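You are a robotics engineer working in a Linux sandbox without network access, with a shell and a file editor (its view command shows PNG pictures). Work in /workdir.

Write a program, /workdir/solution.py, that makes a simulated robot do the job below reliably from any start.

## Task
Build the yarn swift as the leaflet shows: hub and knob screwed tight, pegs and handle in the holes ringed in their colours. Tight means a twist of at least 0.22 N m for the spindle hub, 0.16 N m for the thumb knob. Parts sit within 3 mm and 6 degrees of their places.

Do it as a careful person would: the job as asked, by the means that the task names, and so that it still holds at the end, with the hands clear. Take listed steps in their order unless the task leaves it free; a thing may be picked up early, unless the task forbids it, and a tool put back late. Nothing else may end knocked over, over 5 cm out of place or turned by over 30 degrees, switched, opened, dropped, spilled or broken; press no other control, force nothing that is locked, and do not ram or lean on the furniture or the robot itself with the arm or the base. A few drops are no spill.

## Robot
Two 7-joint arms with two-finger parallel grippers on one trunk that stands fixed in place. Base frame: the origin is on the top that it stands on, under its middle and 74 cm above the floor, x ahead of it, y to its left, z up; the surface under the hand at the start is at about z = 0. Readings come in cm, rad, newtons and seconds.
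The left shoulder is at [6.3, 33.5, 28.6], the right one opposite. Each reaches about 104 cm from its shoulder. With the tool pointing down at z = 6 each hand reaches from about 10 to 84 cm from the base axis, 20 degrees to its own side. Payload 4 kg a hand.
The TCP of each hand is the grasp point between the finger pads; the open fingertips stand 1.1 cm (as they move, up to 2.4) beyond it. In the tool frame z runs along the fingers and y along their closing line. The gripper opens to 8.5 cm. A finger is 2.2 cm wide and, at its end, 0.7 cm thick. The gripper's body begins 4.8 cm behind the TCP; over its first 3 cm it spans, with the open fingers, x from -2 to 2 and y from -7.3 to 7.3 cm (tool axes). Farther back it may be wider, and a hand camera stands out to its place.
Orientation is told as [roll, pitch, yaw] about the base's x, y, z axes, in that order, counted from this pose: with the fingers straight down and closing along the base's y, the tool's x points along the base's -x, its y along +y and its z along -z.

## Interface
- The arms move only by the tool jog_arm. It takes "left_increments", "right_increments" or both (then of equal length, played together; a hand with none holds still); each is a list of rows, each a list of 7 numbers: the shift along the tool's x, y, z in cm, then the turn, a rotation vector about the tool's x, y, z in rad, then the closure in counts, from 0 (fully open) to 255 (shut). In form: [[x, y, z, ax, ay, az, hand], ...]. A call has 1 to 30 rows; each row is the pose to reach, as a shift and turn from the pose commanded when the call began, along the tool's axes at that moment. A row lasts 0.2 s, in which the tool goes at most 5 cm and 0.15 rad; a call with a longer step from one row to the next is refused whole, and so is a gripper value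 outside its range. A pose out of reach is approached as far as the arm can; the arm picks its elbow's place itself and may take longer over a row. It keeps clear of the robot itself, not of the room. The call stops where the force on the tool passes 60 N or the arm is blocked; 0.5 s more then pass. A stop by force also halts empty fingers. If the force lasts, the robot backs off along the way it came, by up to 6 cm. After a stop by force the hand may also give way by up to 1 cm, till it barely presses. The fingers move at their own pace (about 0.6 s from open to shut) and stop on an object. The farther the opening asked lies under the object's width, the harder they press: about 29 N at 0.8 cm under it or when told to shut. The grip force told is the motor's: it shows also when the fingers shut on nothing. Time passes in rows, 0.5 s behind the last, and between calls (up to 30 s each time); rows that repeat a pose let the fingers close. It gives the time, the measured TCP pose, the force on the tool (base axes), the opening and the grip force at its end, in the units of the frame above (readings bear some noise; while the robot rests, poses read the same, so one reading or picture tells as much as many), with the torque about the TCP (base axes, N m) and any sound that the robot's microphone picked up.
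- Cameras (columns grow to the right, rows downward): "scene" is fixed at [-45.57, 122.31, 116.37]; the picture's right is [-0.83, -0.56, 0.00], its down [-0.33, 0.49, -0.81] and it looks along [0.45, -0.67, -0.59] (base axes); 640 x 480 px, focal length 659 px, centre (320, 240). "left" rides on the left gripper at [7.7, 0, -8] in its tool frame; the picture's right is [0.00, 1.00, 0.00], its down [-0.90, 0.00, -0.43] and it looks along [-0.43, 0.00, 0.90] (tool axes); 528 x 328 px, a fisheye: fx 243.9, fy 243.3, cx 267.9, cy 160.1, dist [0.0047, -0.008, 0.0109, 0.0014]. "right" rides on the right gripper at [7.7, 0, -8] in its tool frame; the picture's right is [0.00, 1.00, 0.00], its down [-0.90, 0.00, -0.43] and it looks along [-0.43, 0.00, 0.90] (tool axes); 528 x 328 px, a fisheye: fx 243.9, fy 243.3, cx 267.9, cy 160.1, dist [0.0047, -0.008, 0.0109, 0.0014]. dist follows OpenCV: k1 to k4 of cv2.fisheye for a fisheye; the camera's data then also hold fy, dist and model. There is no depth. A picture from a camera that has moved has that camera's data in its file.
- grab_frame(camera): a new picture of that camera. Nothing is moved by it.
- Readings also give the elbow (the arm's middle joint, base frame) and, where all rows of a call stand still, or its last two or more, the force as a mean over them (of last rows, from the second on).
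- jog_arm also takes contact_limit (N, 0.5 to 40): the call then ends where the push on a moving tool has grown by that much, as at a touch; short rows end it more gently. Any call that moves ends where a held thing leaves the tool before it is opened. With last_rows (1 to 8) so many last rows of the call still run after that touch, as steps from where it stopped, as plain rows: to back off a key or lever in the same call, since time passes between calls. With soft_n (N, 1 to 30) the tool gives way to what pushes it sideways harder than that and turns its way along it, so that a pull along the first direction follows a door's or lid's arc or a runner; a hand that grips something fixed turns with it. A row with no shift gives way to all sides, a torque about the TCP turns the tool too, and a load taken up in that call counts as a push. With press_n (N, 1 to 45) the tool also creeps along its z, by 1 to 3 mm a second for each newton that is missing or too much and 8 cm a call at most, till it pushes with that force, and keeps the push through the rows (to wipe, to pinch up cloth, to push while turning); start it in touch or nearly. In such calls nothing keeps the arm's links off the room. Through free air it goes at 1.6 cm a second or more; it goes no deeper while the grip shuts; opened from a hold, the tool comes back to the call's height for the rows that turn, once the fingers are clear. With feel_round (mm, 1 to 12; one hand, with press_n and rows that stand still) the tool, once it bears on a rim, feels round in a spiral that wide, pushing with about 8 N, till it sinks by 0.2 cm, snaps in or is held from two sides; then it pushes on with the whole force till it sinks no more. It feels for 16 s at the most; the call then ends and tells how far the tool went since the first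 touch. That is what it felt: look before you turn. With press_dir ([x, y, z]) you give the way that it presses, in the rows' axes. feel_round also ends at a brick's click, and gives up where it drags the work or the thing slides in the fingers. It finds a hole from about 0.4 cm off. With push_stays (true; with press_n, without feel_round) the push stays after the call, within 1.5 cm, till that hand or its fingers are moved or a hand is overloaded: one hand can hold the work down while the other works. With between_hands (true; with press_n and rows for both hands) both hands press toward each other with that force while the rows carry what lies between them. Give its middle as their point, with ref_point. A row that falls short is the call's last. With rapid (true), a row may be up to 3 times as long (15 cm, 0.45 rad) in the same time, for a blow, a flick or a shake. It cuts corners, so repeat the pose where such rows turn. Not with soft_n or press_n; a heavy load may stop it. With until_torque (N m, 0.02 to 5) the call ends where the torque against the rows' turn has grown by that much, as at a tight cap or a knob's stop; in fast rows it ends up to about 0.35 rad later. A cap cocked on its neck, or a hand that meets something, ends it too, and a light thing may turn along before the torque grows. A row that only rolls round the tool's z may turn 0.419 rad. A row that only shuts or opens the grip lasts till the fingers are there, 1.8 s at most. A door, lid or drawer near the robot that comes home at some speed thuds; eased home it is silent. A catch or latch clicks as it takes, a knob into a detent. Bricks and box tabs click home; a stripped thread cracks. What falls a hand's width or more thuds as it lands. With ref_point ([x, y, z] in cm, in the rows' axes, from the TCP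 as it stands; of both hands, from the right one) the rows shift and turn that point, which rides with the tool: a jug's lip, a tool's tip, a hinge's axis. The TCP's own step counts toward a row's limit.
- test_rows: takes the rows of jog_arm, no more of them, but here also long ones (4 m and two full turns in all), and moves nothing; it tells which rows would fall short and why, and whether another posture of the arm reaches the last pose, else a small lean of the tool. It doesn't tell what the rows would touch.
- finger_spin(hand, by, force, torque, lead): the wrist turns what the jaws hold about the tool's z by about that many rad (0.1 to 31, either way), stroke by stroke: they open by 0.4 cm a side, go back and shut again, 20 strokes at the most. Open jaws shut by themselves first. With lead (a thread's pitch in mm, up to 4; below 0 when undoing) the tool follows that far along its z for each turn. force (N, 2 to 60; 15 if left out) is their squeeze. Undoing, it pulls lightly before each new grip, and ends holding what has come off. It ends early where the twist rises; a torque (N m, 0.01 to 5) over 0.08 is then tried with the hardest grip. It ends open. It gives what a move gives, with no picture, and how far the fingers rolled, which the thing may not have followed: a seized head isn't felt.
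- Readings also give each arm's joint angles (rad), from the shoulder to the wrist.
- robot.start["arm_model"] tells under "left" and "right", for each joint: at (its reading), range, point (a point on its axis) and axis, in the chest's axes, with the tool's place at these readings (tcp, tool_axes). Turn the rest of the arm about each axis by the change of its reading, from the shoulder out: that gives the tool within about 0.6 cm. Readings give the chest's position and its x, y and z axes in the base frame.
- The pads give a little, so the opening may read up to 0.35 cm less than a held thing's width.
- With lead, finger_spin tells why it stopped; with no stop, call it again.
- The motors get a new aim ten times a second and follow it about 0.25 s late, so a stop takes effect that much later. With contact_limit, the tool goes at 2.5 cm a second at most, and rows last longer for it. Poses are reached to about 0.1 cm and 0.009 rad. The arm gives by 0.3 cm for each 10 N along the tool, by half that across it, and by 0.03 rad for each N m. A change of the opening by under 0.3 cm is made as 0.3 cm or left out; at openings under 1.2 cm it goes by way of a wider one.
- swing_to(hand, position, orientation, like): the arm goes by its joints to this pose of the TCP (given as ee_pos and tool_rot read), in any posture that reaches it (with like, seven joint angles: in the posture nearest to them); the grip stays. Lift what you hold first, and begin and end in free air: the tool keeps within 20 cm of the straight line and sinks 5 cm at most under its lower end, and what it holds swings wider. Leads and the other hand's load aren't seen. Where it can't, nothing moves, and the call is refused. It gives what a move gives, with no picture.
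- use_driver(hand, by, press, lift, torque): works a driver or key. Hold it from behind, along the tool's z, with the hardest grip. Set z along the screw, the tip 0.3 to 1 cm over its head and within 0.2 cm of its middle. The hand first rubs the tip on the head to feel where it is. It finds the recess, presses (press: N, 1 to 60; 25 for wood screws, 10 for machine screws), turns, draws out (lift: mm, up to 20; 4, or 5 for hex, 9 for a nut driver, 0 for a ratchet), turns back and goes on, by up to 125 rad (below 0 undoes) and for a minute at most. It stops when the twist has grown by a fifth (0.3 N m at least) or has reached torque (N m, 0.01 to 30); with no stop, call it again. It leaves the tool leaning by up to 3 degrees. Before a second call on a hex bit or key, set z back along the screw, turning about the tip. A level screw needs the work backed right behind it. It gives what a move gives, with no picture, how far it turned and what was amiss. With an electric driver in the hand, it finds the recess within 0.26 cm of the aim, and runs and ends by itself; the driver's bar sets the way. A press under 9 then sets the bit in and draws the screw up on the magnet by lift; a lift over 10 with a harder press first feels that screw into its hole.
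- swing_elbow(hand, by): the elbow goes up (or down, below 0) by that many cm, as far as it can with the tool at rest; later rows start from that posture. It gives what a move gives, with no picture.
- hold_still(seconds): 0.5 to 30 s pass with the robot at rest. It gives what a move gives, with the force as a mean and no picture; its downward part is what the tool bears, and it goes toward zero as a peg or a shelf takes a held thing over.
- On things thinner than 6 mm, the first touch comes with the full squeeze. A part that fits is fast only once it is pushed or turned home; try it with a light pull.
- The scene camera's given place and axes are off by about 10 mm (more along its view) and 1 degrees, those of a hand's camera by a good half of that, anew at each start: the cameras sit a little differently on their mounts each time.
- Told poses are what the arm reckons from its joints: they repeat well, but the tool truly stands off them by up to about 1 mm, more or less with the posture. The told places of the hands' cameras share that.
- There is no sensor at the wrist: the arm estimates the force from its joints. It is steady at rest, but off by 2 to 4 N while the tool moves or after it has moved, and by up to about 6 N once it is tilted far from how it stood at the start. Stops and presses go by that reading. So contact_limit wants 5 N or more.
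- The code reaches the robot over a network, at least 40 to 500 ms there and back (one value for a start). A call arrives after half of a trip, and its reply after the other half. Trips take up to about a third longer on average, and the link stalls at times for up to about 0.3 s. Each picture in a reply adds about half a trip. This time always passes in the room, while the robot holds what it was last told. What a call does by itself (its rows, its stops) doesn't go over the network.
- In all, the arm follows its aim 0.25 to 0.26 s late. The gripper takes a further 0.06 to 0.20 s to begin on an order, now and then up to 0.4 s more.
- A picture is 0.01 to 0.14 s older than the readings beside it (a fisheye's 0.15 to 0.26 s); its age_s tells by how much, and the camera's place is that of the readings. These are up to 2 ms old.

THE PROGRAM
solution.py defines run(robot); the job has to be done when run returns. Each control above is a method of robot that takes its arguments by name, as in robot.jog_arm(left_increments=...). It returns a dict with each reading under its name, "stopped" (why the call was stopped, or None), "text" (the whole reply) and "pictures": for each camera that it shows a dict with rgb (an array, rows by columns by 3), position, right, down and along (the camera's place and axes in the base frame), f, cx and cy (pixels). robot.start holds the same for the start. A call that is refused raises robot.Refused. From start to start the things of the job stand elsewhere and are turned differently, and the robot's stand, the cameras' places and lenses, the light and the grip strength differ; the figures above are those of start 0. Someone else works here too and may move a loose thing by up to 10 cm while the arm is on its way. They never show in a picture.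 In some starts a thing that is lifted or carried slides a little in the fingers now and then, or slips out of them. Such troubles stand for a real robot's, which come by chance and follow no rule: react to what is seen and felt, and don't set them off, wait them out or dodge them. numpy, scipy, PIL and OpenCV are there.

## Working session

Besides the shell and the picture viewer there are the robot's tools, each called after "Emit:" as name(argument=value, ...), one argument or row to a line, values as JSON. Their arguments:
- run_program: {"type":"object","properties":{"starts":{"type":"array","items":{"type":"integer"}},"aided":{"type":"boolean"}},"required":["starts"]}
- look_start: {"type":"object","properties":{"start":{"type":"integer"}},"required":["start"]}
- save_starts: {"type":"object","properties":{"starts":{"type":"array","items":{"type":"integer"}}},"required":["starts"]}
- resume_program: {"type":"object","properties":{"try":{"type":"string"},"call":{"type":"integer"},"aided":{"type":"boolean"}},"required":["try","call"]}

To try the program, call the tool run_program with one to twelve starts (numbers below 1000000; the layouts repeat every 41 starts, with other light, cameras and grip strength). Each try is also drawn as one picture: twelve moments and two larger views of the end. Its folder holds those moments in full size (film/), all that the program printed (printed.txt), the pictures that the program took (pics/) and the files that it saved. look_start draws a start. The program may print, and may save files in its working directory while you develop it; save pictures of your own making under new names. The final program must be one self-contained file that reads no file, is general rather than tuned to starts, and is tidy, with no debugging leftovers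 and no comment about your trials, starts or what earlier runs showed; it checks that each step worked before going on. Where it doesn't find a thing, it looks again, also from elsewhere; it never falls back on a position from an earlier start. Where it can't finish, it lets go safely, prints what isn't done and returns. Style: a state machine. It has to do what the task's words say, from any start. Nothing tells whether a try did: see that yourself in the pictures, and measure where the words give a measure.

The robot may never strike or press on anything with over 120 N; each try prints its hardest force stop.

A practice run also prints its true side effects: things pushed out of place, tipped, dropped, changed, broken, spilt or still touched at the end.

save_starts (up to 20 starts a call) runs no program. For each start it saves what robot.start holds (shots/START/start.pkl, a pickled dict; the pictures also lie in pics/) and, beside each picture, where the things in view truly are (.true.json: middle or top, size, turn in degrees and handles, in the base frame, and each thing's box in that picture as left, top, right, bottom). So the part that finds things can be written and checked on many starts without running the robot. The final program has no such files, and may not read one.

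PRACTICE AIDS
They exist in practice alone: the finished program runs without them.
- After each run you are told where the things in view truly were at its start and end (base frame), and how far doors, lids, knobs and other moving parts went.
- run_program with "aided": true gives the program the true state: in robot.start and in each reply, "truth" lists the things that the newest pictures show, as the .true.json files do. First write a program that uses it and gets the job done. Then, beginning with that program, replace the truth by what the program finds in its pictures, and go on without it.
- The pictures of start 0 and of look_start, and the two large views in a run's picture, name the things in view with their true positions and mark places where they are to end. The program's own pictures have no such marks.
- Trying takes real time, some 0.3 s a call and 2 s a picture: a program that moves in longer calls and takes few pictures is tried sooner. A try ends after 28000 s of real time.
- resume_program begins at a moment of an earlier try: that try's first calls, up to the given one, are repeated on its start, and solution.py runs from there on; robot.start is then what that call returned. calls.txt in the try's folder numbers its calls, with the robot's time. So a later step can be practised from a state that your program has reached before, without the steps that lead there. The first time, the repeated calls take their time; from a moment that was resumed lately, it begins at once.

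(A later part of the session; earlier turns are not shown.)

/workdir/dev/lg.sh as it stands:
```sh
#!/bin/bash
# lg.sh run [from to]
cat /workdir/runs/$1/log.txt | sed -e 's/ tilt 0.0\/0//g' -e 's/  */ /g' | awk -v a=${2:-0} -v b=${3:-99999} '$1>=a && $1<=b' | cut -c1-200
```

```bash
cd /workdir; cat src/a_head.py; cat src/e_hand.py
```

```text
"""Builds the yarn swift.

A state machine (class Builder) surveys the table with the hand cameras, calibrates them, chooses a
building site and then fetches, fits and checks one part after the other in the leaflet's order.
Lengths are in cm, angles in rad, forces in N and torques in N m; poses are 4 x 4 matrices in the base frame.
"""
import contextlib
import enum
import heapq
import itertools
from typing import NamedTuple

import cv2
import numpy as np
from scipy.spatial.transform import Rotation

deg = np.radians
UP = np.array([0.0, 0.0, 1.0])
TOOL_DOWN = np.diag([-1.0, 1.0, -1.0])
np.set_printoptions(precision=2, suppress=True, linewidth=200)  # dev
DEV = {"log": None, "trace": False, "t": 0, "pics": [], "truth": None}  # dev
def note(*a): print(f"{DEV['t']:6.1f}", *[round(float(k), 2) if isinstance(k, (float, np.floating)) else k for k in a], file=DEV["log"], flush=True)  # dev
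def trace(*a): DEV["trace"] and note(*a)  # dev


class Trouble(Exception):
    """A step did not go as planned; the state machine looks again and retries."""


# ---------------------------------------------------------------- poses

def turn(vector):
    return Rotation.from_rotvec(vector).as_matrix()


def rotvec(matrix):
    return Rotation.from_matrix(matrix[:3, :3]).as_rotvec()


def pose(position=(0, 0, 0), rotation=np.eye(3)):
    T = np.eye(4)
    T[:3, :3], T[:3, 3] = rotation, position
    return T


def flat_pose(x, y, z=0.0, yaw=0.0):
    c, s = np.cos(yaw), np.sin(yaw)
    return np.array([[c, -s, 0, x], [s, c, 0, y], [0, 0, 1, z], [0, 0, 0, 1.0]])


def inverse(T):
    return np.linalg.inv(T)


def shifted(T, offset):
    return pose(T[:3, 3] + offset, T[:3, :3])


def apply(T, points):
    return points @ T[:3, :3].T + T[:3, 3]


def heading(angle):
    return np.array([np.cos(angle), np.sin(angle), 0.0])


def azimuth(vector):
    return np.arctan2(vector[1], vector[0])


def wrap(angle, period=2 * np.pi):
    return (angle + period / 2) % period - period / 2


def norm(vector):
    return np.linalg.norm(vector, axis=-1)


def tool_pose(position, yaw, lean=0.0, bank=0.0):
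    """The tool pointing down, its camera looking along yaw; lean > 0 lays the hand over away from its camera."""
    return pose(position, turn(UP * yaw) @ turn([bank, lean, 0]) @ TOOL_DOWN)


def tool_angles(T):
    """Yaw, lean and bank of a tool pose: the inverse of tool_pose."""
    M = T[:3, :3] @ TOOL_DOWN
    axis = np.cross(M[2], UP)
    swing = axis * np.arctan2(norm(axis), M[2, 2]) / max(norm(axis), 1e-9)
    return azimuth((M @ turn(-swing))[:, 0]), swing[1], swing[0]

def truth(*parts):  # dev
    out = []  # dev
    for part in parts if DEV["truth"] else ():  # dev
        c = [t for t in DEV["truth"] if t["name"] == part.name]  # dev
        if c and part.pose is not None:  # dev
            m = apply(part.pose, SHAPES[part.name].middle); t = min(c, key=lambda t: norm(m - t["centre"]))  # dev
            yaw = "" if part.shape.is_turned else f"y{np.degrees(wrap(part.yaw - deg(t['yaw']), np.pi / 2)):.1f}"  # dev
            out.append(f"[{part.name.split()[0]} {m - t['centre']} {yaw} tilt {np.degrees(np.arccos(np.clip(part.pose[2, 2], -1, 1))):.1f}/{t['tilt']}]")  # dev
    return " ".join(out)  # dev

# ---------------------------------------------------------------- the hands

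WRIST, UPPER_LINK, FOREARM = 30.95, 42.1, 31.4
TWIST_LOW, TWIST_HIGH = deg(45), deg(315)
FULL_OPENING, SHUT = 8.6, 255
ROW_SHIFT, ROW_TURN, ROWS, ROWS_BY_WALL = 4.0, 0.14, 30, 4


def densify(poses, shift=ROW_SHIFT, angle=ROW_TURN):
    """The path after its first pose, in steps no longer than a row may be."""
    steps = []
    for a, b in zip(poses, poses[1:]):
        way, spin = b[:3, 3] - a[:3, 3], rotvec(inverse(a) @ b)
        count = int(max(norm(way) / shift, norm(spin) / angle)) + 1
        steps += [pose(a[:3, 3] + way * k / count, a[:3, :3] @ turn(spin * k / count)) for k in range(1, count + 1)]
    return steps


class Hand:
    """One arm with its gripper and its camera."""

    def __init__(self, robot, side, readings):
        self.robot, self.side, self.readings = robot, side, readings
        self.sign = 1 if side == "left" else -1
        self.base = np.array([*robot.start["arm_model"][side]["point"][0][:2], 0.0])
        self.shoulder = self.base + UP * robot.start["chest position"][2]
        self.closure = 0
        self.load, self.hold = None, None
        self.told_mount = inverse(self.pose) @ camera_pose(robot.start["pictures"][side])
        self.correction, self.table_tint, self.table = np.eye(4), None, None

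    def reading(self, name):
        return np.array(self.readings[f"{self.side}_{name}"])

    @property
    def pose(self):
        return pose(self.reading("ee_pos"), Rotation.from_euler("xyz", self.reading("tool_rot")).as_matrix() @ TOOL_DOWN)

    @property
    def opening(self):
        return float(self.reading("width"))

    def look(self, labelled=True):
        picture = self.robot.grab_frame(camera=self.side)
        DEV["truth"] = picture.get("truth"); DEV["pics"].append({**picture["pictures"][self.side], "hand": self.side, "truth": DEV["truth"], "st": {k: v for k, v in self.readings.items() if k not in ("pictures", "arm_model", "truth")}, "t": DEV["t"], "correction": self.correction, "parts": [(p.name, p.pose) for p in DEV["scene"].things]})  # dev
        view = View(picture["pictures"][self.side], self)
        return view.label() if labelled else view

    # The arm's own coordinates of a tool pose: azimuth and radius about its base, height, twist, lean and bank.
    # The twist is the yaw counted from the azimuth; the last joint limits it to less than a full turn.

    def coordinates(self, T):
        yaw, lean, bank = tool_angles(T)
        out = T[:3, 3] - self.base
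        return np.array([azimuth(out), norm(out[:2]), out[2], (yaw - azimuth(out)) % (2 * np.pi), lean, bank])

    def place_of(self, coordinates):
        direction, radius, height, twist, lean, bank = coordinates
        return tool_pose(self.base + heading(direction) * radius + UP * height, direction + twist, lean, bank)

    @property
    def here(self):
        """The present coordinates, the twist unwrapped as the last joint stands unless the forearm is rolled over."""
        coordinates, joints = self.coordinates(self.pose), self.reading("joint angles")
        twist = np.pi - self.sign * joints[6] * (abs(joints[4]) < np.pi / 2)
        coordinates[3] = twist + wrap(coordinates[3] - twist)
        return coordinates

    @property
    def is_tangled(self):
        """Whether the shoulder or the wrist has gone over into a mirror posture, in which joints soon meet their ends."""
        joints = self.reading("joint angles")
        return abs(joints[2]) > 1.5 or abs(joints[4]) > 1.5 or joints[5] < 0

    def wall_gap(self, point):
        return np.inf if self.table is None else TABLE_HALF[0] - (point - self.table[:3, 3]) @ self.table[:3, 0]

    @property
    def is_by_wall(self):
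        """Whether the wall behind the table is within reach of the elbow, which swings wide when the wrist goes over."""
        return self.wall_gap(self.shoulder) < UPPER_LINK + 6

    def raise_elbow(self):
        """Bring the elbow back up if it has drifted to a side or towards the wall."""
        joints = self.reading("joint angles")
        if abs(joints[2]) > 0.7 and abs(joints[1]) > 0.12 or self.wall_gap(self.reading("elbow")) < 18:
            with contextlib.suppress(self.robot.Refused):
                self.readings.update(self.robot.swing_elbow(hand=self.side, by=40))
            note("   elbow", self.side, joints, self.reading("joint angles"), self.readings["time_s"] - DEV["t"]); DEV["t"] = self.readings["time_s"]  # dev

    def swing(self, coordinates):
        """Go there by the joints, ending in the plain posture; says whether the robot finds a way."""
        T = self.place_of(coordinates)
        plain = [-self.sign * coordinates[0], 0.3, 0, 1.9, 0, 0.6, self.sign * (np.pi - coordinates[3])]
        angles = Rotation.from_matrix(T[:3, :3] @ TOOL_DOWN).as_euler("xyz")
        before = self.reading("joint angles")  # dev
        try:
            self.readings.update(self.robot.swing_to(hand=self.side, position=T[:3, 3].tolist(), orientation=angles.tolist(),
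                                                     like=list(map(float, plain))))
        except self.robot.Refused:
            note("   swing refused", before)  # dev
            return False
        note("   swing", self.side, before, self.reading("joint angles"), self.readings["time_s"] - DEV["t"], self.readings["stopped"]); DEV["t"] = self.readings["time_s"]  # dev
        return True

    def strain(self, T):
        """How awkward a pose is for the arm with its elbow up; infinite out of reach."""
        out = T[:3, 3] - WRIST * T[:3, 2] - self.shoulder
        distance, radius, direction = norm(out), norm(out[:2]), azimuth(out)
        if not 24.5 < distance < 72 or radius < 18 or T[2, 2] > -0.45:
            return np.inf
        dip = np.arctan2(out[2], radius) - np.arccos((FOREARM ** 2 + distance ** 2 - UPPER_LINK ** 2) / (2 * FOREARM * distance))
        forward, side = heading(direction), heading(direction + np.pi / 2)
        forearm, under = forward * np.cos(dip) + UP * np.sin(dip), forward * np.sin(dip) - UP * np.cos(dip)
        bend = np.arccos(np.clip(forearm @ T[:3, 2], -1, 1))
        strain, rolls = np.inf, {1: deg(95)} if self.is_by_wall else {1: deg(125), -1: deg(50)}
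        for branch in rolls if bend < deg(110) else ():
            roll = np.arctan2(branch * side @ T[:3, 2], branch * under @ T[:3, 2])
            hinge = side * np.cos(roll) - under * np.sin(roll)
            twist = abs(np.arctan2(-hinge @ T[:3, 0], -hinge @ T[:3, 1]))
            if abs(roll) < rolls[branch] and twist < deg(152):
                excess = [(distance - 64) / 5, (31 - distance) / 4, (twist - deg(110)) / deg(25), (abs(roll) - deg(30)) / deg(50)]
                strain = min(strain, np.sum(np.maximum(excess, 0) ** 2) + (branch < 0))
        return strain

    def rows(self, poses):
        rows, start, last = [], inverse(self.pose), np.zeros(3)
        for T in poses:
            spin = rotvec(start @ T)
            last = min(spin, spin * (1 - 2 * np.pi / max(norm(spin), 1e-9)), key=lambda option: norm(option - last))
            rows.append([*map(float, (start @ T)[:3, 3]), *map(float, last), self.closure])
        return rows

    def reaches(self, poses):
        """Whether the robot finds the whole path in reach."""
        picks = np.unique(np.linspace(0, len(poses) - 1, ROWS).round().astype(int))
        try:
            text = self.robot.test_rows(**{f"{self.side}_increments": self.rows([poses[k] for k in picks])})["text"]
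        except self.robot.Refused as refusal:
            note("test_rows refused", refusal)  # dev
            return False
        if "every row is in reach" not in text: note("test_rows", text[:300])  # dev
        return "every row is in reach" in text

    def jog(self, rows, **options):
        return jog({self: rows}, **options)

    def follow(self, poses, shift=ROW_SHIFT, angle=ROW_TURN):
        """Move through free air, and come to rest."""
        follow({self: densify([self.pose, *poses], shift, angle)})

    def probe(self, T, force, shift=0.3):
        """Move to the pose, but stop at a touch; returns how far the tool stands above it."""
        for _ in range(3):
            poses = densify([self.pose, T], shift)
            if self.jog(self.rows(poses[:ROWS]), contact_limit=force) or len(poses) <= ROWS:
                break
        return self.pose[2, 3] - T[2, 3]

    def open(self, opening):
        """Set the opening, without moving the tool."""
        self.load = None
        closure = int(np.clip(round(SHUT * (1 - opening / FULL_OPENING)), 0, SHUT))
        if closure != self.closure:
            self.closure = closure
            self.jog([[0] * 6 + [closure]])

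    def grip(self, part, width):
        """Shut the fingers on the part, and check that they stop at its width."""
        self.closure = SHUT
        self.jog([[0] * 6 + [SHUT]])
        if not -0.45 < self.opening - width < 0.4:
            raise Trouble(f"the fingers found {self.opening:.1f} cm where the {part.name} is {width:.1f} cm wide")
        self.load, self.hold, part.hole = part, inverse(self.pose) @ part.pose, None

    def carried(self):
        """Check that the load is still between the fingers, and update its pose."""
        if self.load:
            self.load.pose = self.pose @ self.hold
            if self.opening < 0.45:
                part, self.load = self.load, None
                part.lose()
                raise Trouble(f"the {part.name} slipped out of the fingers")


def jog(rows, **options):
    """One call of jog_arm, with rows for one hand or both; returns why it ended early, or None."""
    first = next(iter(rows))
    reply = first.robot.jog_arm(**{f"{hand.side}_increments": rows[hand] for hand in rows}, **options)
    first.readings.update(reply)
    DEV["t"] = reply["time_s"]  # dev
    extra = [l.split("; the commanded")[0][:130] for l in reply["text"].split("\n") if not l.startswith(("time_s", "left_", "right_", "chest", "left joints", "right joints", "stops so far")) and "as much as was asked" not in l]  # dev
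    if extra: note("   |", extra, "z", first.pose[2, 3], "F", first.reading("ft_force"))  # dev
    for hand in rows:
        hand.carried()
    return reply["stopped"] or ("out of reach" if "out of reach" in reply["text"] else None)


def follow(paths):
    """Play the hands' paths together, with two rows of rest at the end; an arm by the wall pauses to mind its elbow."""
    wary = [hand for hand in paths if hand.is_by_wall]
    count, piece = max(map(len, paths.values())) + 2, ROWS_BY_WALL if wary else ROWS
    for first in range(0, count, piece):
        gaps = {hand: hand.wall_gap(hand.reading("elbow")) for hand in wary}
        picks = range(first, min(first + piece, count))
        stop = jog({hand: hand.rows([path[min(k, len(path) - 1)] for k in picks]) for hand, path in paths.items()})
        if stop:
            raise Trouble(f"the arm stopped short ({stop})")
        for hand in wary:
            if hand.wall_gap(hand.reading("elbow")) < 24: note("   wall", hand.wall_gap(hand.reading("elbow")))  # dev
            hand.raise_elbow()
            if hand.wall_gap(hand.reading("elbow")) < min(11, gaps[hand] - 0.5):
                raise Trouble(f"the {hand.side} elbow comes too near the wall")
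```

```bash
cd /workdir; cat src/f_plan.py | sed -n 1,300p
```

```text
# ---------------------------------------------------------------- the leaflet's steps

class Step(NamedTuple):
    part: str
    on: str  # the part by which its place is told
    place: np.ndarray
    entry: float = 0.0  # how far above its place it first meets the work
    thread: float = 0.0  # how far above its place it rests before it is screwed down
    tight: float = 0.0

    @property
    def has_tenon(self):
        return self.part in ("skein peg", "winding handle")

    def lookout_pose(self, tool):
        """From where the tool lines the part up: a tenon has to be seen clear of the painted ring of its colour."""
        above = shifted(tool, UP * (self.entry - self.thread + 2.5))
        return shifted(above, 2 * UP - 1.3 * heading(azimuth(tool[:3, 0]))) if self.has_tenon else above


ARMS = ("upper arm", "lower arm")
BARS = (*ARMS, "studded foot bar", "cross foot bar")
HUB_TOP = FOOT_HEIGHT + HUB_HEIGHT
ARM_LEVEL = HUB_TOP + RING_HEIGHT
KNOB_LEVEL = ARM_LEVEL + ARM_HEIGHT + RING_HEIGHT
SPINDLE_TOP = FOOT_HEIGHT + SPINDLE_LENGTH

STEPS = [
    Step("studded foot bar", "site", np.eye(4)),
    Step("cross foot bar", "studded foot bar", flat_pose(0, 0, 0, np.pi / 2), STUD_TOP - FOOT_HEIGHT / 2),
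    Step("spindle hub", "studded foot bar", flat_pose(0, 0, FOOT_HEIGHT), STUD_TOP - FOOT_HEIGHT, 0.7, 0.22),
    Step("bearing ring", "studded foot bar", flat_pose(0, 0, HUB_TOP), SPINDLE_TOP - HUB_TOP),
    Step("lower arm", "studded foot bar", flat_pose(0, 0, ARM_LEVEL), SPINDLE_TOP - ARM_LEVEL),
    Step("upper arm", "lower arm", flat_pose(0, 0, 0, np.pi / 2), SPINDLE_TOP - ARM_LEVEL - ARM_HEIGHT / 2),
    Step("bearing ring", "studded foot bar", flat_pose(0, 0, KNOB_LEVEL - RING_HEIGHT), SPINDLE_TOP - KNOB_LEVEL + RING_HEIGHT),
    Step("thumb knob", "studded foot bar", flat_pose(0, 0, KNOB_LEVEL), SPINDLE_TOP - KNOB_LEVEL, 0.85, 0.16),
    *[Step("skein peg", arm, flat_pose(side * PEG_HOLE, 0, ARM_HEIGHT - TENON), TENON)
      for arm in ARMS[::-1] for side in (1, -1)],
    Step("winding handle", "upper arm", flat_pose(HANDLE_HOLE, 0, ARM_HEIGHT - TENON), TENON),
]

# The half sizes that the four bars cover, seen from above in the site's axes, in the order in which they are built.
FOOTPRINTS = {"studded foot bar": (13, 1.8), "cross foot bar": (1.8, 13), "lower arm": (20, 1.5), "upper arm": (1.5, 20)}
# How many of these bars are built while a thing still has to be kept clear of them; four for all others.
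BARS_BEFORE = {"studded foot bar": 0, "cross foot bar": 1, "spindle hub": 2, "lower arm": 2, "peg block": 2, "upper arm": 3}


# ---------------------------------------------------------------- grasps

# Each part's width between the pads, and the levels on the standing part between which the pads hold it.
GRIPS = {"studded foot bar": (3.6, 0.5, 2.7), "cross foot bar": (3.6, 0.5, 2.7), "lower arm": (3.0, 0.35, 2.2),
         "upper arm": (3.0, 0.35, 2.2), "spindle hub": (3.58, 1.3, 3.0), "bearing ring": (3.1, 0.1, 0.8),
         "thumb knob": (3.4, 0.3, 1.9), "skein peg": (1.35, 3.6, 7.0), "winding handle": (2.2, 2.7, 4.7)}
# Where along a lying part the pads may hold it, the best place first, and how far they reach below its axis.
LYING_GRIPS = {"spindle hub": ((1.7,), 1.4), "bearing ring": ((0.4,), 0.6), "thumb knob": ((1.2,), 0.9),
               "skein peg": ((5.0, 6.9, 2.8), 1.0), "winding handle": ((3.7,), 1.0)}
# The costs of holding a bar so far from its middle, and of leaning the hand by so many degrees over a lying part.
BAR_OFFSETS = {3.5: 0.0, 5.0: 0.7, -3.5: 1.0, 7.0: 3.0, -6.0: 3.0}
BAR_ENDS = {11.0: 2.0, -11.0: 2.0, 14.5: 2.5, -14.5: 2.5, 18.0: 3.0, -18.0: 3.0}
LYING_LEANS = {-45: 0.8, -35: 0.3, -28: 1.5, -15: 0.5, 0: 0.0, 15: 0.5, 45: 0.3, 55: 0.0}
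LOOK_HEIGHT, TIPPING = 7.0, deg(50)


class Grasp(NamedTuple):
    tool: np.ndarray
    width: float
    cost: float


class Move(NamedTuple):
    """A part, who takes it and how, and where it is to go."""
    part: Part
    hand: Hand
    hold: np.ndarray  # the part's pose in the tool frame
    width: float
    opening: float
    goal: np.ndarray = None
    lifted: bool = True


def pad_pose(centre, yaw, lean, width, lowest, band):
    """The tool pose whose pads reach down to the lowest level and, within the band of levels, are centred on the point."""
    x, z = np.meshgrid(np.linspace(-1.1, 1.1, 23), fingertip(width) - np.linspace(0, 3.0, 31))
    T = tool_pose((0, 0, 0), yaw, lean)
    pad = apply(T, np.c_[x.ravel(), 0 * x.ravel(), z.ravel()])
    lift = lowest - pad[:, 2].min()
    middle = pad[(band[0] <= pad[:, 2] + lift) & (pad[:, 2] + lift <= band[1])].mean(0)
    return shifted(T, (centre[0] - middle[0], centre[1] - middle[1], lift))


def grasps(part, lifted=True):
    """The ways to take hold of the part as it lies; a bar that isn't to be lifted may be held far from its middle."""
    level = Part(part.name, resting(part.shape, levelled(part), 0, 0))
    offsets = BAR_OFFSETS if lifted else {x: cost for x, cost in (BAR_OFFSETS | BAR_ENDS).items() if abs(x) < part.shape.size[0] / 2 - 1.5}
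    return [grasp._replace(tool=part.pose @ inverse(level.pose) @ grasp.tool) for grasp in level_grasps(level, offsets)]


def level_grasps(part, offsets):
    """The grasps of a part that rests on the table; a bar that has to be tipped over is held by its upper edges only."""
    width, low, high = GRIPS[part.name]
    origin, axis = part.pose[:3, 3], part.pose[:3, 2]
    if part.shape.is_turned and abs(axis[2]) < 0.7:
        places, depth = LYING_GRIPS[part.name]
        return [Grasp(pad_pose(centre, azimuth(axis) + flip, deg(lean), width, max(0.12, centre[2] - depth), centre[2] + np.array([-0.2, 0.2])),
                      width, cost + 1.5 * (k > 0))
                for k, centre in enumerate(origin + np.outer(places, axis)) for flip in (0, np.pi) for lean, cost in LYING_LEANS.items()]
    if not part.shape.is_turned:
        if not part.upright:
            width = width if abs(axis[2]) > 0.7 else part.shape.boxes[0, 1, 2]
            high = apply(part.pose, part.shape.solids[0].corners)[:, 2].max()
            low = high - 1.1
        ways = [(part.middle + heading(part.yaw + flip) * offset, part.yaw + flip, lean, cost + (lean / 22) ** 2)
                for flip in (0, np.pi) for offset, cost in offsets.items() for lean in (0, -15, 15, -30, 30)]
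    else:
        yaws = deg(np.arange(0, 360, 15))
        leans = (0, -15, 15, -28, 28, -40, 40) if axis[2] > 0 else (-45, 45, -35, 55)
        ways = [(origin, yaw, lean, (lean / 20) ** 2 * (axis[2] > 0)) for yaw in yaws for lean in leans]
    return [Grasp(pad_pose(centre, yaw, deg(lean), width, low, (low, high)), width, cost) for centre, yaw, lean, cost in ways]


def righted(T, angle=0.0):
    """The rotation of T after the least turn that leaves its z axis at that angle from the vertical."""
    axis = np.cross(T[:3, 2], UP)
    return turn(axis / max(norm(axis), 1e-9) * (np.arctan2(norm(axis), T[2, 2]) - angle)) @ T[:3, :3]


def is_like(a, b):
    return norm(a[:3, 3] - b[:3, 3]) < 2 and norm(rotvec(inverse(a) @ b)) < 0.3


def is_tipped(part, T):
    """Whether the pose has a bar on one of its long edges, about to fall over."""
    return not part.shape.is_turned and 0.5 < abs(T[2, 1]) < 0.87


def box_gap(boxes, T, points, limit):
    """The least distance, up to the limit, from the boxes at pose T to the points (x, y, z and a margin of their own)."""
    local = (points[:, :3] - T[:3, 3]) @ T[:3, :3]
    near = ((local > boxes[:, 0].min(0) - limit - 1) & (local < boxes[:, 1].max(0) + limit + 1)).all(1)
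    outside = np.maximum(np.maximum(boxes[:, None, 0] - local[near], local[near] - boxes[:, None, 1]), 0)
    return (norm(outside) - points[near, 3]).min(initial=limit)


def box_corners(boxes, T):
    picks = np.array(list(itertools.product((0, 1), repeat=3)))
    return apply(T, boxes[:, picks, np.arange(3)].reshape(-1, 3))


def crowding(gap):
    return 6 * max(0.0, 1 - gap) ** 2 if gap > 0.12 else np.inf


def ease(hand, points):
    """A rough cost of working straight down at the points."""
    radius = norm(points[..., :2] - hand.base[:2])
    return np.where((24 < radius) & (radius < 69), np.maximum(0, np.maximum((33 - radius) / 5, (radius - 57) / 6)) ** 2, np.inf)


def rim(part):
    """A few points round the part, seen from above, and last of all its middle."""
    hull = cv2.convexHull(apply(part.pose, part.shape.corners)[:, :2].astype(np.float32))[:, 0]
    hull = np.vstack([hull, hull[:1]])
    length = np.r_[0, np.cumsum(norm(np.diff(hull, axis=0)))]
    marks = np.linspace(0, length[-1], int(length[-1] / 2) + 5)
    return np.vstack([np.c_[np.interp(marks, length, hull[:, 0]), np.interp(marks, length, hull[:, 1])], part.middle[:2]])


def room_left(name, points, bars):
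    """By how much a thing's rim, in the site's axes, keeps clear enough of those bars to be fetched; below 0 it doesn't."""
    room = np.full(points.shape[:-2], np.inf)
    for bar in bars:
        gaps = norm(np.maximum(np.abs(points) - FOOTPRINTS[bar], 0))
        room = np.minimum(room, gaps.min(-1) - 2.5)
        if bar in ARMS and name in GRIPS:
            room = np.minimum(room, gaps[..., -1] - (8.5 if name == "upper arm" else 7.0))
    return room


def bars_before(name):
    return list(FOOTPRINTS)[:BARS_BEFORE.get(name, 4)]


# ---------------------------------------------------------------- the scene and plans in it

class Scene:
    """What is known of the table and the things on it."""

    def __init__(self, hands):
        self.hands = hands
        self.table, self.site = None, None
        self.leaflet, self.block = Part("leaflet"), Part("peg block")
        self.fixtures = [self.leaflet, Part("trunk", np.eye(4))] + [Part("arm base", pose(hand.base)) for hand in hands]
        self.loose, self.built, self.todo = [Part(step.part) for step in STEPS], [], list(STEPS)
        self.tried = []  # the hand and the tool pose of each grasp so far; one that is due again didn't work

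    @property
    def things(self):
        return [part for part in [*self.fixtures, self.block, *self.loose, *self.built] if part.pose is not None]

    def part(self, name):
        return next(part for part in self.built + self.loose if part.name == name)

    def place(self, step):
        return (self.site if step.on == "site" else self.part(step.on).pose) @ step.place

    def lift(self, part, step):
        """How far the part stands above the step's place; infinite unless it is upright and right over it."""
        place = self.place(step)
        off = part.pose[:3, 3] - place[:3, 3]
        in_line = part.shape.is_turned or abs(wrap(part.yaw - azimuth(place[:, 0]), np.pi)) < deg(5)
        return off[2] if in_line and part.upright and norm(off[:2]) < 1.0 and off[2] > -1.0 else np.inf

    def on_table(self, points, margin=0.0):
        return (np.abs((points[..., :2] - self.table[:2, 3]) @ self.table[:2, :2]) < TABLE_HALF - margin).all(-1)

    def obstacles(self, *without):
        clouds = [(part.cloud, 0.7 * (part in self.fixtures)) for part in self.things if part not in without]
        return np.vstack([np.c_[cloud, np.full(len(cloud), margin)] for cloud, margin in clouds])

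    def gap(self, boxes, T, obstacles, limit=2.0):
        """The room round the boxes at pose T: to the obstacles, the wall and whatever stands beside the table."""
        corners = apply(inverse(self.table), box_corners(boxes, T))
        beside = np.maximum(TABLE_HALF[1] + 14 - np.abs(corners[:, 1]), corners[:, 2] - 28)
        return min(box_gap(boxes, T, obstacles, limit), TABLE_HALF[0] - 2 - corners[:, 0].max(), beside.min())

    def shaft_gap(self, tool, opening, obstacles):
        """The room that the gripper has on its way straight down to the pose."""
        boxes = gripper_boxes(opening)
        return min(self.gap(boxes, shifted(tool, UP * lift), obstacles) for lift in (0.4, 2.5, 5.0, 8.0))

    def grip_room(self, part, grasp, obstacles):
        """The cost and the opening with which the fingers best get round the part."""
        boxes = gripper_boxes(grasp.width)
        own = np.c_[part.cloud, np.zeros(len(part.cloud))]
        if box_corners(boxes[[1, 2, 3, 5, 6, 7, 8, 9, 10, 11]], grasp.tool)[:, 2].min() < 0.1 or box_gap(boxes[8:], grasp.tool, own, 1) < 0.1:
            return np.inf, 0
        best = (np.inf, 0)
        for spare, cost in ((1.8, 0), (1.0, 0.8), (0.45, 3.0)):
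            if cost < best[0]:
                best = min(best, (cost + crowding(self.shaft_gap(grasp.tool, grasp.width + spare, obstacles)), grasp.width + spare))
        return best

    def drop_room(self, move, obstacles):
        """The cost of the gripper's closeness to other things where it lets go."""
        tool, boxes = move.goal @ inverse(move.hold), gripper_boxes(move.width)
        lowest = box_corners(boxes, tool)[:, 2].min()
        if lowest < -0.9 or box_corners(boxes[8:], tool)[:, 2].min() < 0.1:
            return np.inf
        return crowding(self.shaft_gap(tool, move.width + 0.8, obstacles)) + max(0, -3 * lowest)

    def goal_costs(self, move, goals):
        """The move once for each goal (cost, pose) that the hand can bring the part to, with its cost."""
        for cost, goal in goals:
            tool = goal @ inverse(move.hold)
            cost += move.hand.strain(tool) if abs(tool[2, 1]) < 0.25 or is_tipped(move.part, goal) else np.inf
            if cost < np.inf:
                yield cost + max(0, tool[2, 2] + 0.7) * 3, move._replace(goal=goal)

    def moves(self, part, goals, busy, straight, lifted):
        """The ways to bring the part to one of the goals, the cheapest first; busy is the hand that is at work."""
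        obstacles, queue, order, rooms, given = self.obstacles(part), [], itertools.count(), {}, []

        def push(cost, *entry):
            if cost < np.inf:
                heapq.heappush(queue, (cost, next(order), *entry))

        for index, grasp in enumerate(grasps(part, lifted)):
            hold = inverse(grasp.tool) @ part.pose
            for hand in self.hands if not straight or hold[2, 2] < -0.995 else ():
                strain = max(hand.strain(grasp.tool), hand.strain(shifted(grasp.tool, UP * LOOK_HEIGHT)))
                travel = 0.15 * abs(hand.coordinates(grasp.tool)[3] - hand.here[3]) + 0.5 * (hand is not busy)
                failures = sum(other is hand and is_like(T, grasp.tool) for other, T in self.tried)
                push(grasp.cost + strain + travel + 2 * failures, "grip", (index, hand), Move(part, hand, hold, grasp.width, 0, lifted=lifted), grasp)
        while queue:
            cost, _, stage, key, move, grasp = heapq.heappop(queue)
            if stage == "grip":
                if key[0] not in rooms:
                    rooms[key[0]] = self.grip_room(part, grasp, obstacles)
                push(cost + rooms[key[0]][0], "goal", key, move._replace(opening=rooms[key[0]][1]), grasp)
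            elif stage == "goal":
                twist = move.hand.coordinates(grasp.tool)[3]
                for extra, option in self.goal_costs(move, goals):
                    end_twist = move.hand.coordinates(option.goal @ inverse(move.hold))[3]
                    extra += 0.15 * abs(end_twist - twist) + 2 * straight * max(0, deg(225) - end_twist)
                    push(cost + extra, "drop", key, option, grasp)
            elif given.count(key) >= 2:
                continue
            elif stage == "drop":
                push(cost + self.drop_room(move, obstacles), "ready", key, move, grasp)
            else:
                given.append(key)
                DEV["cost"] = cost  # dev
                yield move

    def seats(self, step, part):
        """The poses (cost, pose) in which the part counts as fitted."""
        place = shifted(self.place(step), UP * step.thread)
        if part.shape.is_turned:
            return [(0.0, pose(place[:3, 3], turn(UP * yaw) @ righted(part.pose))) for yaw in deg(np.arange(0, 360, 15))]
```

```bash
cd /workdir; cat src/f_plan.py | sed -n 300,520p
```

```text
            return [(0.0, pose(place[:3, 3], turn(UP * yaw) @ righted(part.pose))) for yaw in deg(np.arange(0, 360, 15))]
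        seats = [place, place @ flat_pose(0, 0, 0, np.pi)]
        crank = np.array([HANDLE_HOLE, 0, 0])
        return [(min(3.0, *(ease(hand, apply(T, crank)) for hand in self.hands)) * (part.name == "upper arm"), T) for T in seats]

    def spots(self, part, lying=False):
        """Poses (cost, pose) on the table in which the part is out of the way and easy to take up again.

        A turned part is stood upright; if it stands on its head, or is to stay lying, it is laid on its side.
        A bar with the wrong side up is set on an edge, from which it can fall over towards the right one.
        """
        if not part.shape.is_turned:
            level = turn(-UP * part.yaw) @ levelled(part)
            tipped = [turn([roll, 0, 0]) @ level for roll in (-TIPPING, TIPPING)]
            rotations = [level] if level[2, 2] > 0.7 else [R for R in tipped if R[2, 2] > level[2, 2]]
            yaws, spins = deg(np.arange(0, 180, 15)), (0, np.pi)
        else:
            if part.pose[2, 2] < -0.7:
                rotations = [part.pose[:3, :3] @ turn(heading(a) * np.pi / 2) for a in deg(np.arange(0, 360, 45))]
            else:
                rotations = [righted(part.pose, np.pi / 2 * lying)]
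            yaws, spins = [0.0], deg(np.arange(0, 360, 30))
        model = Part(part.name, resting(part.shape, rotations[0], 0, 0))
        points = rim(model)
        if part.shape.is_turned:
            points = np.vstack([[heading(a)[:2] * norm(points).max() for a in deg(np.arange(0, 360, 45))], (0, 0)])
        x, y, yaw = (a.ravel() for a in np.meshgrid(np.arange(6, 66, 2.0), np.arange(-60, 61, 2.0), yaws))
        c, s = np.cos(yaw)[:, None], np.sin(yaw)[:, None]
        world = np.dstack([x[:, None] + c * points[:, 0] - s * points[:, 1], y[:, None] + s * points[:, 0] + c * points[:, 1]])
        free = self.distances(world, part).min(1)
        room = room_left(part.name, (world - self.site[:2, 3]) @ self.site[:2, :2], bars_before(part.name))
        eases = np.array([ease(hand, world[:, -1]) for hand in self.hands])
        cost = (norm(world[:, -1] - part.middle[:2]) / 25 + (np.maximum(0, 7 - free) / 3) ** 2 + np.maximum(0, 2 - room) / 2
                + eases.min(0) + np.minimum(eases.max(0), 4) / 4)
        cost[(free < 2.5) | (room < 0.3) | ~self.on_table(world, 4).all(1)] = np.inf
        goals = []
        for _ in range(16 if lying else 8):
            k = cost.argmin()
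            if cost[k] < np.inf:
                goals += [(cost[k], resting(part.shape, turn(UP * (yaw[k] + spin)) @ R, x[k], y[k])) for R in rotations for spin in spins]
                cost[np.hypot(x - x[k], y - y[k]) + 10 * np.abs(wrap(yaw - yaw[k], np.pi)) < 7] = np.inf
        obstacles = self.obstacles(part)
        goals = [(cost, T) for cost, T in goals if not part.has_lain(T)]
        return [(cost + 2 * self.taking_cost(Part(part.name, T), obstacles), T) for cost, T in goals] if lying else goals

    def slides(self, part):
        """Poses (cost, pose) to which a bar can be slid along the table, and in which there is room to grip its middle."""
        obstacles, goals = self.obstacles(part), []
        least = min(0.6, self.gap(part.shape.boxes, part.pose, obstacles) - 0.1)
        for angle in part.yaw + deg(np.arange(0, 360, 45)):
            for way in np.arange(1.5, 14, 1.5):
                T = shifted(part.pose, heading(angle) * way)
                if self.gap(part.shape.boxes, T, obstacles) < least or not self.on_table(apply(T, part.shape.middle), 6):
                    break
                if way % 3 == 0 and not part.has_lain(T):
                    goals.append((way / 4 + self.taking_cost(Part(part.name, T), obstacles), T))
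        return goals

    def taking_cost(self, part, obstacles):
        """The cost of the best grasp of the part; one that lies on its side needs a grasp with which it can be stood upright."""
        options = [(grasp.cost + min(max(hand.strain(shifted(grasp.tool, UP * lift)) for lift in (0, LOOK_HEIGHT)) for hand in self.hands), grasp)
                   for grasp in grasps(part) if not part.shape.is_turned or grasp.tool[:3, 2] @ part.pose[:3, 2] < -0.55]
        best = np.inf
        for cost, grasp in sorted(options, key=lambda option: option[0]):
            if cost < min(best, 3.5):
                best = min(best, cost + self.grip_room(part, grasp, obstacles)[0])
        return best

    def distances(self, points, without):
        """How far each point lies from the nearest thing, seen from above."""
        def cells(points):
            return tuple(np.moveaxis(np.clip(2 * points[..., :2] + 200, 0, 399).astype(int), -1, 0))

        free = np.ones((400, 400), np.uint8)
        free[cells(self.obstacles(without))] = 0
        return cv2.distanceTransform(free, cv2.DIST_L2, 5)[cells(points)] / 2

    def best_site(self):
        """Where to build: in easy reach of both hands, with room for the arms and little to clear away."""
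        bar = self.part("studded foot bar")
        grid = np.meshgrid(np.arange(20, 47, 1.5), np.arange(-27, 28, 1.5), deg(np.arange(0, 180, 10)))
        x, y, yaw = (np.r_[own, values.ravel()] for own, values in zip((*bar.pose[:2, 3], bar.yaw), grid))
        centre, along, across = np.c_[x, y], np.c_[np.cos(yaw), np.sin(yaw)], np.c_[-np.sin(yaw), np.cos(yaw)]
        cost = np.r_[0 if bar.upright else np.inf, np.full(len(x) - 1, 1.5)] + sum(np.minimum(ease(hand, centre), 8) for hand in self.hands)
        holes = [centre + side * PEG_HOLE * way for side in (-1, 1) for way in (along, across)]
        peg_hands = [hand for hand in self.hands if ease(hand, self.block.middle) < np.inf] or self.hands
        cost += sum(np.minimum(np.min([ease(hand, hole) for hand in peg_hands], 0), 8) for hole in holes) / 2
        cost += sum(30 * ~self.on_table(centre + side * 15 * way) for side in (-1, 1) for way in (along, across))
        rings = []
        for part in self.things:
            away = rim(part)[None] - centre[:, None]
            local = np.dstack([np.sum(away * along[:, None], 2), np.sum(away * across[:, None], 2)])
            room = room_left(part.name, local, bars_before(part.name))
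            if part.name == "bearing ring":
                rings.append(room)
                room = room_left(part.name, local, bars_before("spindle hub"))
            if part in self.loose and part.name != "skein peg":
                cost += (room < 0) * (3 + part.shape.size[0] / 10) + 0.1 * np.clip(2 - room, 0, 2)
            else:
                cost += 10 * np.maximum(0, -room)
                cost += (part is not self.block) * np.maximum(0, 22 - norm(away).min(1)) ** 2 / 8
        cost += 3 * (np.max(rings, 0) < 0)
        k = cost.argmin()
        note("site", x[k], y[k], np.degrees(yaw[k]), "cost", cost[k], "stays" * int(k == 0))  # dev
        return flat_pose(x[k], y[k], 0, yaw[k]), k == 0

    def room_of(self, part, bars):
        return room_left(part.name, (rim(part) - self.site[:2, 3]) @ self.site[:2, :2], bars)

    @property
    def arms(self):
        return [part for part in self.built if part.name in ARMS]

    @property
    def askew(self):
        """How far the arms are turned from their places over the foot bars."""
        return wrap(self.arms[0].yaw - self.built[0].yaw, np.pi)

    def about_spindle(self, angle):
        return self.site @ flat_pose(0, 0, 0, angle) @ inverse(self.site)

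    def can_turn_arms(self, angle):
        obstacles = self.obstacles(*self.built)
        return all(self.gap(self.arms[0].shape.boxes, self.about_spindle(a + quarter) @ self.arms[0].pose, obstacles) > 0.5
                   for a in np.linspace(0, angle, 12) for quarter in (0, np.pi / 2))

    def freeing_turn(self, part):
        """A turn of the arms that leaves the part midway between two of them; None if there is none, or no use in it."""
        away = (part.middle - self.site[:3, 3])[:2]
        if not self.arms or norm(away) > 30:
            return None
        angle = wrap(azimuth(away) - self.arms[0].yaw - np.pi / 4, np.pi / 2)
        return next((a for a in (angle, angle - np.sign(angle) * np.pi / 2) if abs(angle) > deg(8) and self.can_turn_arms(a)), None)

    def freeing_shift(self, part):
        """A shift of the whole swift along the table that takes it away from the part; None if there is none, or no use in it."""
        def room(shift):
            return min(11.0, *(norm((bar.cloud + shift - part.middle)[:, :2]).min() for bar in bars))

        def gap(shift):
            return min(self.gap(bar.shape.boxes, shifted(bar.pose, shift), obstacles) for bar in bars)

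        bars, obstacles, options = [bar for bar in self.built if bar.name in BARS], self.obstacles(*self.built), []
        if not bars or part.cloud[:, 2].min() > 1.0:
            return None
        least = min(0.6, gap(np.zeros(3)) - 0.1)
        for angle in deg(np.arange(0, 360, 20)):
            for shift in np.outer(np.arange(1.5, 13, 1.5), heading(angle)):
                site = self.site[:3, 3] + shift
                if gap(shift) < least or not self.on_table(site, 15):
                    break
                if room(shift) > room(np.zeros(3)) + 2:
                    options.append((norm(shift) / 6 - room(shift) + min(ease(hand, site) for hand in self.hands), shift))
        return min((option for option in options if option[0] < np.inf), key=lambda option: option[0], default=(0, None))[1]

    def blockers(self, step):
        """The loose parts that have to be cleared away before the step."""
        return [part for part in self.loose if step.part in bars_before(part.name) and part.pose is not None and part.hole is None
                and self.room_of(part, [step.part]) < -0.7]

    def can_slide(self, move):
        """Whether the gripper has room on the straight way from the part to its goal."""
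        obstacles = self.obstacles(move.part, *self.built * (move.part in self.built))
        way = densify([T @ inverse(move.hold) for T in (move.part.pose, move.goal)], 1.5)
        return all(self.gap(gripper_boxes(move.width), T, obstacles) > 0.1 for T in way)

    def route(self, hand, start, end, opening, load=None, hold=None):
        """Tool poses that lead from start to end (the hand's coordinates) over and round everything; None if none do."""
        obstacles, boxes = self.obstacles(load), gripper_boxes(opening)

        def is_free(coordinates, margin=1.5):
            T = hand.place_of(coordinates)
            bodies = [(boxes, T)] + ([(load.shape.boxes, T @ hold)] if load else [])
            return all(box_corners(*body)[:, 2].min() > margin and self.gap(*body, obstacles) > margin for body in bodies)

        def at(coordinates, height):
            return np.r_[coordinates[:2], max(coordinates[2], height), coordinates[3:]]

        def clear_above(coordinates):
            return next((c for c in (at(coordinates, coordinates[2] + lift) for lift in (*range(8), *range(8, 26, 2))) if is_free(c, 1.9)), coordinates)

        def is_good(way):
            strains = (hand.strain(hand.place_of(c)) for c in way[::2])
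            return all(strain < np.inf for strain in itertools.dropwhile(np.isinf, strains)) and all(map(is_free, way[1::2]))

        if load:
            way = np.array([clear_above(c) for c in between([start, end])])
            apart = np.abs(np.subtract.outer(*[np.arange(len(way))] * 2))
            way[:, 2] = (way[:, 2] - 1.5 * apart).max(1)
            if is_good(way) and all(map(is_free, way[2:-1:2])):
                return [hand.place_of(c) for c in [*way, end]]
        first, last = clear_above(start), clear_above(end)
        options = []
        for height in (0, 10, 14, 18, 22, 27, 32, 38):
            options.append((height, [at(first, height), at(last, height)]))
            for share, radius in itertools.product((0.5, 0.1, 0.9), (40, 32, 50)):
                via = [np.array([start[0] + share * (end[0] - start[0]), radius, height, twist, 0, 0]) for twist in (start[3], end[3])]
                options.append((height + 12, [at(first, min(height, first[2] + 5)), *via, at(last, min(height, last[2] + 5))]))
        for _, keys in sorted(options, key=lambda option: option[0]):
            way = between(keys)
            if is_good(way):
                return [hand.place_of(c) for c in [*way, end]]
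        return None


def between(keys):
    """Hand coordinates that lead evenly from one key to the next, about a row apart."""
    way = [keys[0]]
    for a, b in zip(keys, keys[1:]):
        change = b - a
        shift = norm(np.array([change[0] * max(a[1], b[1]), change[1], change[2]]))
        angle = norm(np.array([change[0] + change[3], change[4], change[5]]))
        count = int(max(shift / (0.9 * ROW_SHIFT), angle / (0.9 * ROW_TURN))) + 1
        way += [a + change * k / count for k in range(1, count + 1)]
    return way
```

```bash
cd /workdir; ls runs/035_start110 runs/035_start110/film | head -50; dev/lg.sh 035_start110 | head -150 | cut -c1-170 | grep -v "^ *[0-9.]* *\(stroke\|tighten\|find \|\[\)" | head -110
```

```text
runs/035_start110:
calls.txt
film
film.png
log.txt
out.pkl
pics
printed.txt
solution.py
state_00082.2.pkl
state_00127.3.pkl
state_00155.8.pkl
state_00200.6.pkl
state_00246.7.pkl
state_00255.0.pkl
state_00292.1.pkl
state_00531.2.pkl
state_00561.1.pkl
state_00586.3.pkl
state_00624.9.pkl

runs/035_start110/film:
00_0s.png
01_28s.png
02_70s.png
03_96s.png
04_145s.png
05_189s.png
06_268s.png
07_332s.png
08_471s.png
09_581s.png
10_774s.png
11_835s.png
 0.0 SURVEY studded foot bar
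 14.2 CALIBRATE studded foot bar
 36.9 elbow left [ 1.07 0.28 0.83 2.08 -0.27 0.89 1.01] [ 0.88 0.24 0.57 2.07 -0.17 0.87 0.9 ] 1.8
 43.5 elbow left [ 0.96 0.5 0.74 2.2 -0.56 0.65 -0.1 ] [ 0.62 0.43 0.27 2.19 -0.21 0.56 -0.48] 1.9
 56.0 elbow left [-0.27 0.31 1.08 1.53 -0.28 1.47 -0.83] [-0.36 0.27 0.92 1.53 -0.22 1.45 -0.89] 1.5
 73.6 elbow right [ 0.19 0.5 -0.73 2.23 0.6 0.6 0.08] [ 0.42 0.42 -0.4 2.24 0.32 0.53 0.37] 1.8
 80.1 elbow right [ 0.08 0.43 -0.86 2.18 0.49 0.74 1.49] [ 0.47 0.31 -0.33 2.19 0.17 0.66 1.83] 2.1
 82.2 mount left [-0.06 -0.53 -0.25] [-0.13 0.1 -0.13] 0.9
 82.2 mount right [ 0.12 -0.16 0.68] [-0.48 0.69 0.35] 0.9
 82.2 SEARCH studded foot bar
 82.2 CHOOSE_SITE studded foot bar
 82.2 site 29.0 13.5 60.0 cost 2.21 
 82.2 PLAN studded foot bar
 82.2 saved, call 42 real 130.76
 82.2 try studded foot bar right 0.4 from [ 1.06 57.68 2.79 2.77 0. 0. ] to [ 1.12 48.39 2.79 3.07 0. 0. ] open 5.4 True True
 82.2 PICK studded foot bar
 95.6 confirm studded foot bar matched 0.92 like 0.99 sight 0.73 moved [0.14 0.07] [studded [ 0.1 0.16 -0.05] y-0.3]
 100.9 grasp off [ 0.08 0.05 -0.02]
 104.0 CARRY studded foot bar
 104.0 DROPS {2: 'carry', 0: 'carry', 7: 'carry', 8: 'carry'}
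 104.0 INJECT studded foot bar 6
 108.0 TROUBLE CARRY the studded foot bar slipped out of the fingers 
 108.0 RECOVER studded foot bar
 111.8 SEARCH studded foot bar
 127.3 settle studded foot bar [0.98, 0.43, 0.44, 0.47, 0.93, 0.36, -0.11, 0.4]
 127.3 settled [32.23 16.29 2.05] [0. 0. 1.] [studded [ 0.03 0.19 -0.05] y-0.3]
 127.3 CHOOSE_SITE studded foot bar
 127.3 site 29.0 13.5 60.0 cost 2.2 
 127.3 PLAN studded foot bar
 127.3 saved, call 65 real 180.99
 127.3 try studded foot bar right 0.28 from [ 1.09 52.39 2.79 2.95 0. 0. ] to [ 1.12 48.39 2.79 3.07 0. 0. ] open 5.4 True True
 127.3 PICK studded foot bar
 136.6 confirm studded foot bar matched 0.89 like 0.99 sight 0.74 moved [0.04 0.04] [studded [ 0.07 0.23 -0.05] y-0.3]
 141.8 grasp off [ 0.03 0.03 -0.05]
 145.1 CARRY studded foot bar
 147.4 SET_DOWN studded foot bar
 147.4 hold 1.83 1.83 slid [-0.07 0.08 0.1 ] -0.1 [studded [ 0.05 0.11 -0.13] y0.0 tilt 0.2/0]
 152.3 set down -0.07
 155.8 confirm studded foot bar matched 0.93 like 0.99 sight 0.74 moved [-0.01 0.06] [studded [ 0.07 0.16 -0.05] y-0.0]
 155.8 BUILT studded foot bar
 155.8 PLAN cross foot bar
 155.8 saved, call 83 real 213.77
 165.3 elbow right [-0.16 0.38 1.29 1.53 -0.36 1.5 -0.73] [-0.33 0.28 0.96 1.53 -0.23 1.45 -0.88] 1.7
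 167.0 try cross foot bar left 1.89 from [ 0.8 28.32 3. 3.07 -0.26 -0. ] to [-0.74 25.46 3. 3.35 -0.26 -0. ] open 5.4 True True
 167.0 PICK cross foot bar
 173.5 confirm cross foot bar matched 0.82 like 0.82 sight 0.65 moved [ 0.13 -0.16] [cross [-0.12 0.09 -0.05] y0.1]
 178.8 grasp off [ 0.04 -0. -0.07]
 181.6 CARRY cross foot bar
 188.8 INSERT cross foot bar
 188.8 hold 2.0 2.0 slid [-0.08 0.07 0.01] -0.15 [cross [-0.08 -0.02 0. ] y-0.1 tilt 0.2/0]
 188.8 swift matched 0.81 like 0.84 [studded [-0.05 0.04 -0.05] y0.2]
 191.1 hold 1.99 1.99 slid [ 0.01 -0. 0.01] -0.08 [cross [-0.13 -0.02 -0.06] y0.2 tilt 0.1/0]
 191.1 swift matched 0.72 like 0.83 [studded [-0.1 0.01 -0.05] y0.1]
 193.4 over [0.01 0.08 3.13]
 197.3 lowered 0.02 [0.4 0.2 0.3]
 197.3 CHECK cross foot bar
 200.6 swift matched 0.86 like 1.0 [studded [-0.02 0.01 -0.05] y0.2]
 200.6 sits cross foot bar [-0.01 -0.01 -0.02] matched 0.93 like 0.7 0.58 [cross [-0.03 0. -0.07] y0.3 tilt 0.1/0]
 200.6 BUILT cross foot bar
 200.6 PLAN spindle hub
 200.6 saved, call 107 real 268.9
 207.7 elbow left [-0.34 0.28 0.96 1.54 -0.23 1.45 -0.88] [-0.52 0.24 0.7 1.53 -0.15 1.43 -0.96] 1.5
 209.2 try spindle hub right 4.03 from [ 1.4 46. 2.89 2. -0.61 0. ] to [ 0.95 61.38 2.47 3.49 0.96 -0. ] open 5.38 True True
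 209.2 PICK spindle hub
 220.3 confirm spindle hub matched 0.74 like 0.97 sight 1.0 moved [0.09 0.07] [spindle [-0.13 0.02 -0.03] tilt 90.0/90]
 225.4 grasp off [-0. -0.02 0.02]
 228.6 CARRY spindle hub
 237.8 SET_DOWN spindle hub
 237.8 hold 1.31 1.31 slid [0. 0.08 0.19] 0.46 [spindle [ 0.09 0.14 -0.14] tilt 0.6/0]
 243.3 set down -0.16
 246.7 confirm spindle hub matched 0.64 like 0.86 sight 1.0 moved [-0.1 -0.09] [spindle [ 0.04 0.17 -0. ] ]
 246.7 PLAN spindle hub
 246.7 saved, call 130 real 317.56
 246.7 UNTANGLE spindle hub
 252.5 elbow right [-0.11 0.5 -1.65 1.87 1.09 0.81 0.65] [-0.01 0.18 -1.21 1.87 0.48 0.51 1.15] 2.5
 255.0 SEARCH spindle hub
 255.0 PLAN spindle hub
 255.0 saved, call 133 real 324.26
 255.0 try spindle hub right 0.03 from [ 0.96 62.36 3.6 4.8 0. -0. ] to [ 1.11 51.74 7. 4.91 -0. -0. ] open 5.38 True True
 255.0 PICK spindle hub
 260.3 elbow right [ 0.65 1.05 -0.77 1.04 0.67 1.28 1.29] [ 0.84 0.94 -0.26 1.05 0.22 1.17 1.54] 2.1
 262.4 confirm spindle hub matched 0.73 like 0.84 sight 1.0 moved [-0.07 -0.01] [spindle [-0.03 0.16 -0. ] ]
 267.7 grasp off [-0.03 -0.06 -0.06]
 271.2 CARRY spindle hub
 271.2 INJECT spindle hub 5
 274.9 TROUBLE CARRY the spindle hub slipped out of the fingers 
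 274.9 RECOVER spindle hub
 278.6 SEARCH spindle hub
 292.1 settle spindle hub [0.79, 0.73]
 292.1 settled [36.48 16.56 4. ] [0. 0. 1.] [spindle [-0.02 0.16 -0. ] ]
 292.1 PLAN spindle hub
 292.1 saved, call 157 real 367.92
 292.1 try spindle hub right 1.18 from [ 1.02 58.18 3.6 1.6 0. 0. ] to [ 1.11 51.74 7. 4.12 0. 0. ] open 4.58 True True
 292.1 PICK spindle hub
 298.1 confirm spindle hub matched 0.67 like 0.82 sight 1.0 moved [ 0.04 -0.04] [spindle [ 0.02 0.12 -0. ] ]
 303.4 grasp off [ 0.04 -0.01 -0.03]
 306.9 CARRY spindle hub
 318.2 INSERT spindle hub
 318.2 hold 1.58 1.58 slid [-0.06 0.09 0.17] -0.31 [spindle [ 0.07 0.02 -0.2 ] tilt 0.3/0]
 318.2 swift matched 0.93 like 0.93 [studded [ 0.1 0.1 -0.05] y0.1]
 320.9 hold 1.51 1.51 slid [-0.01 0.01 0.07] -0.36 [spindle [ 0.09 0.06 -0.26] tilt 0.4/0]
 320.9 swift matched 0.89 like 0.83 [studded [ 0.12 0.1 -0.05] y0.2]
 323.4 over [-0.02 0. 1. ]
 325.7 lowered -0.19 [ 2.9 -0.7 0.6]
 325.7 SCREW spindle hub
 485.3 | ['stopped in row 14 (right hand): the torque grew by the amount asked'] z 5.83 F [ 1.3 -0.1 0.6]
 493.0 | ['stopped in row 3 (right hand): the torque grew by the amount asked'] z 5.83 F [1.3 0.3 0.2]
 519.8 | ['stopped in row 4 (right hand): the torque grew by the amount asked'] z 5.85 F [2.4 1.3 2.6]
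 527.4 | ['stopped in row 2 (right hand): the torque grew by the amount asked'] z 5.86 F [1.8 0.8 2.8]
 527.4 CHECK spindle hub
```

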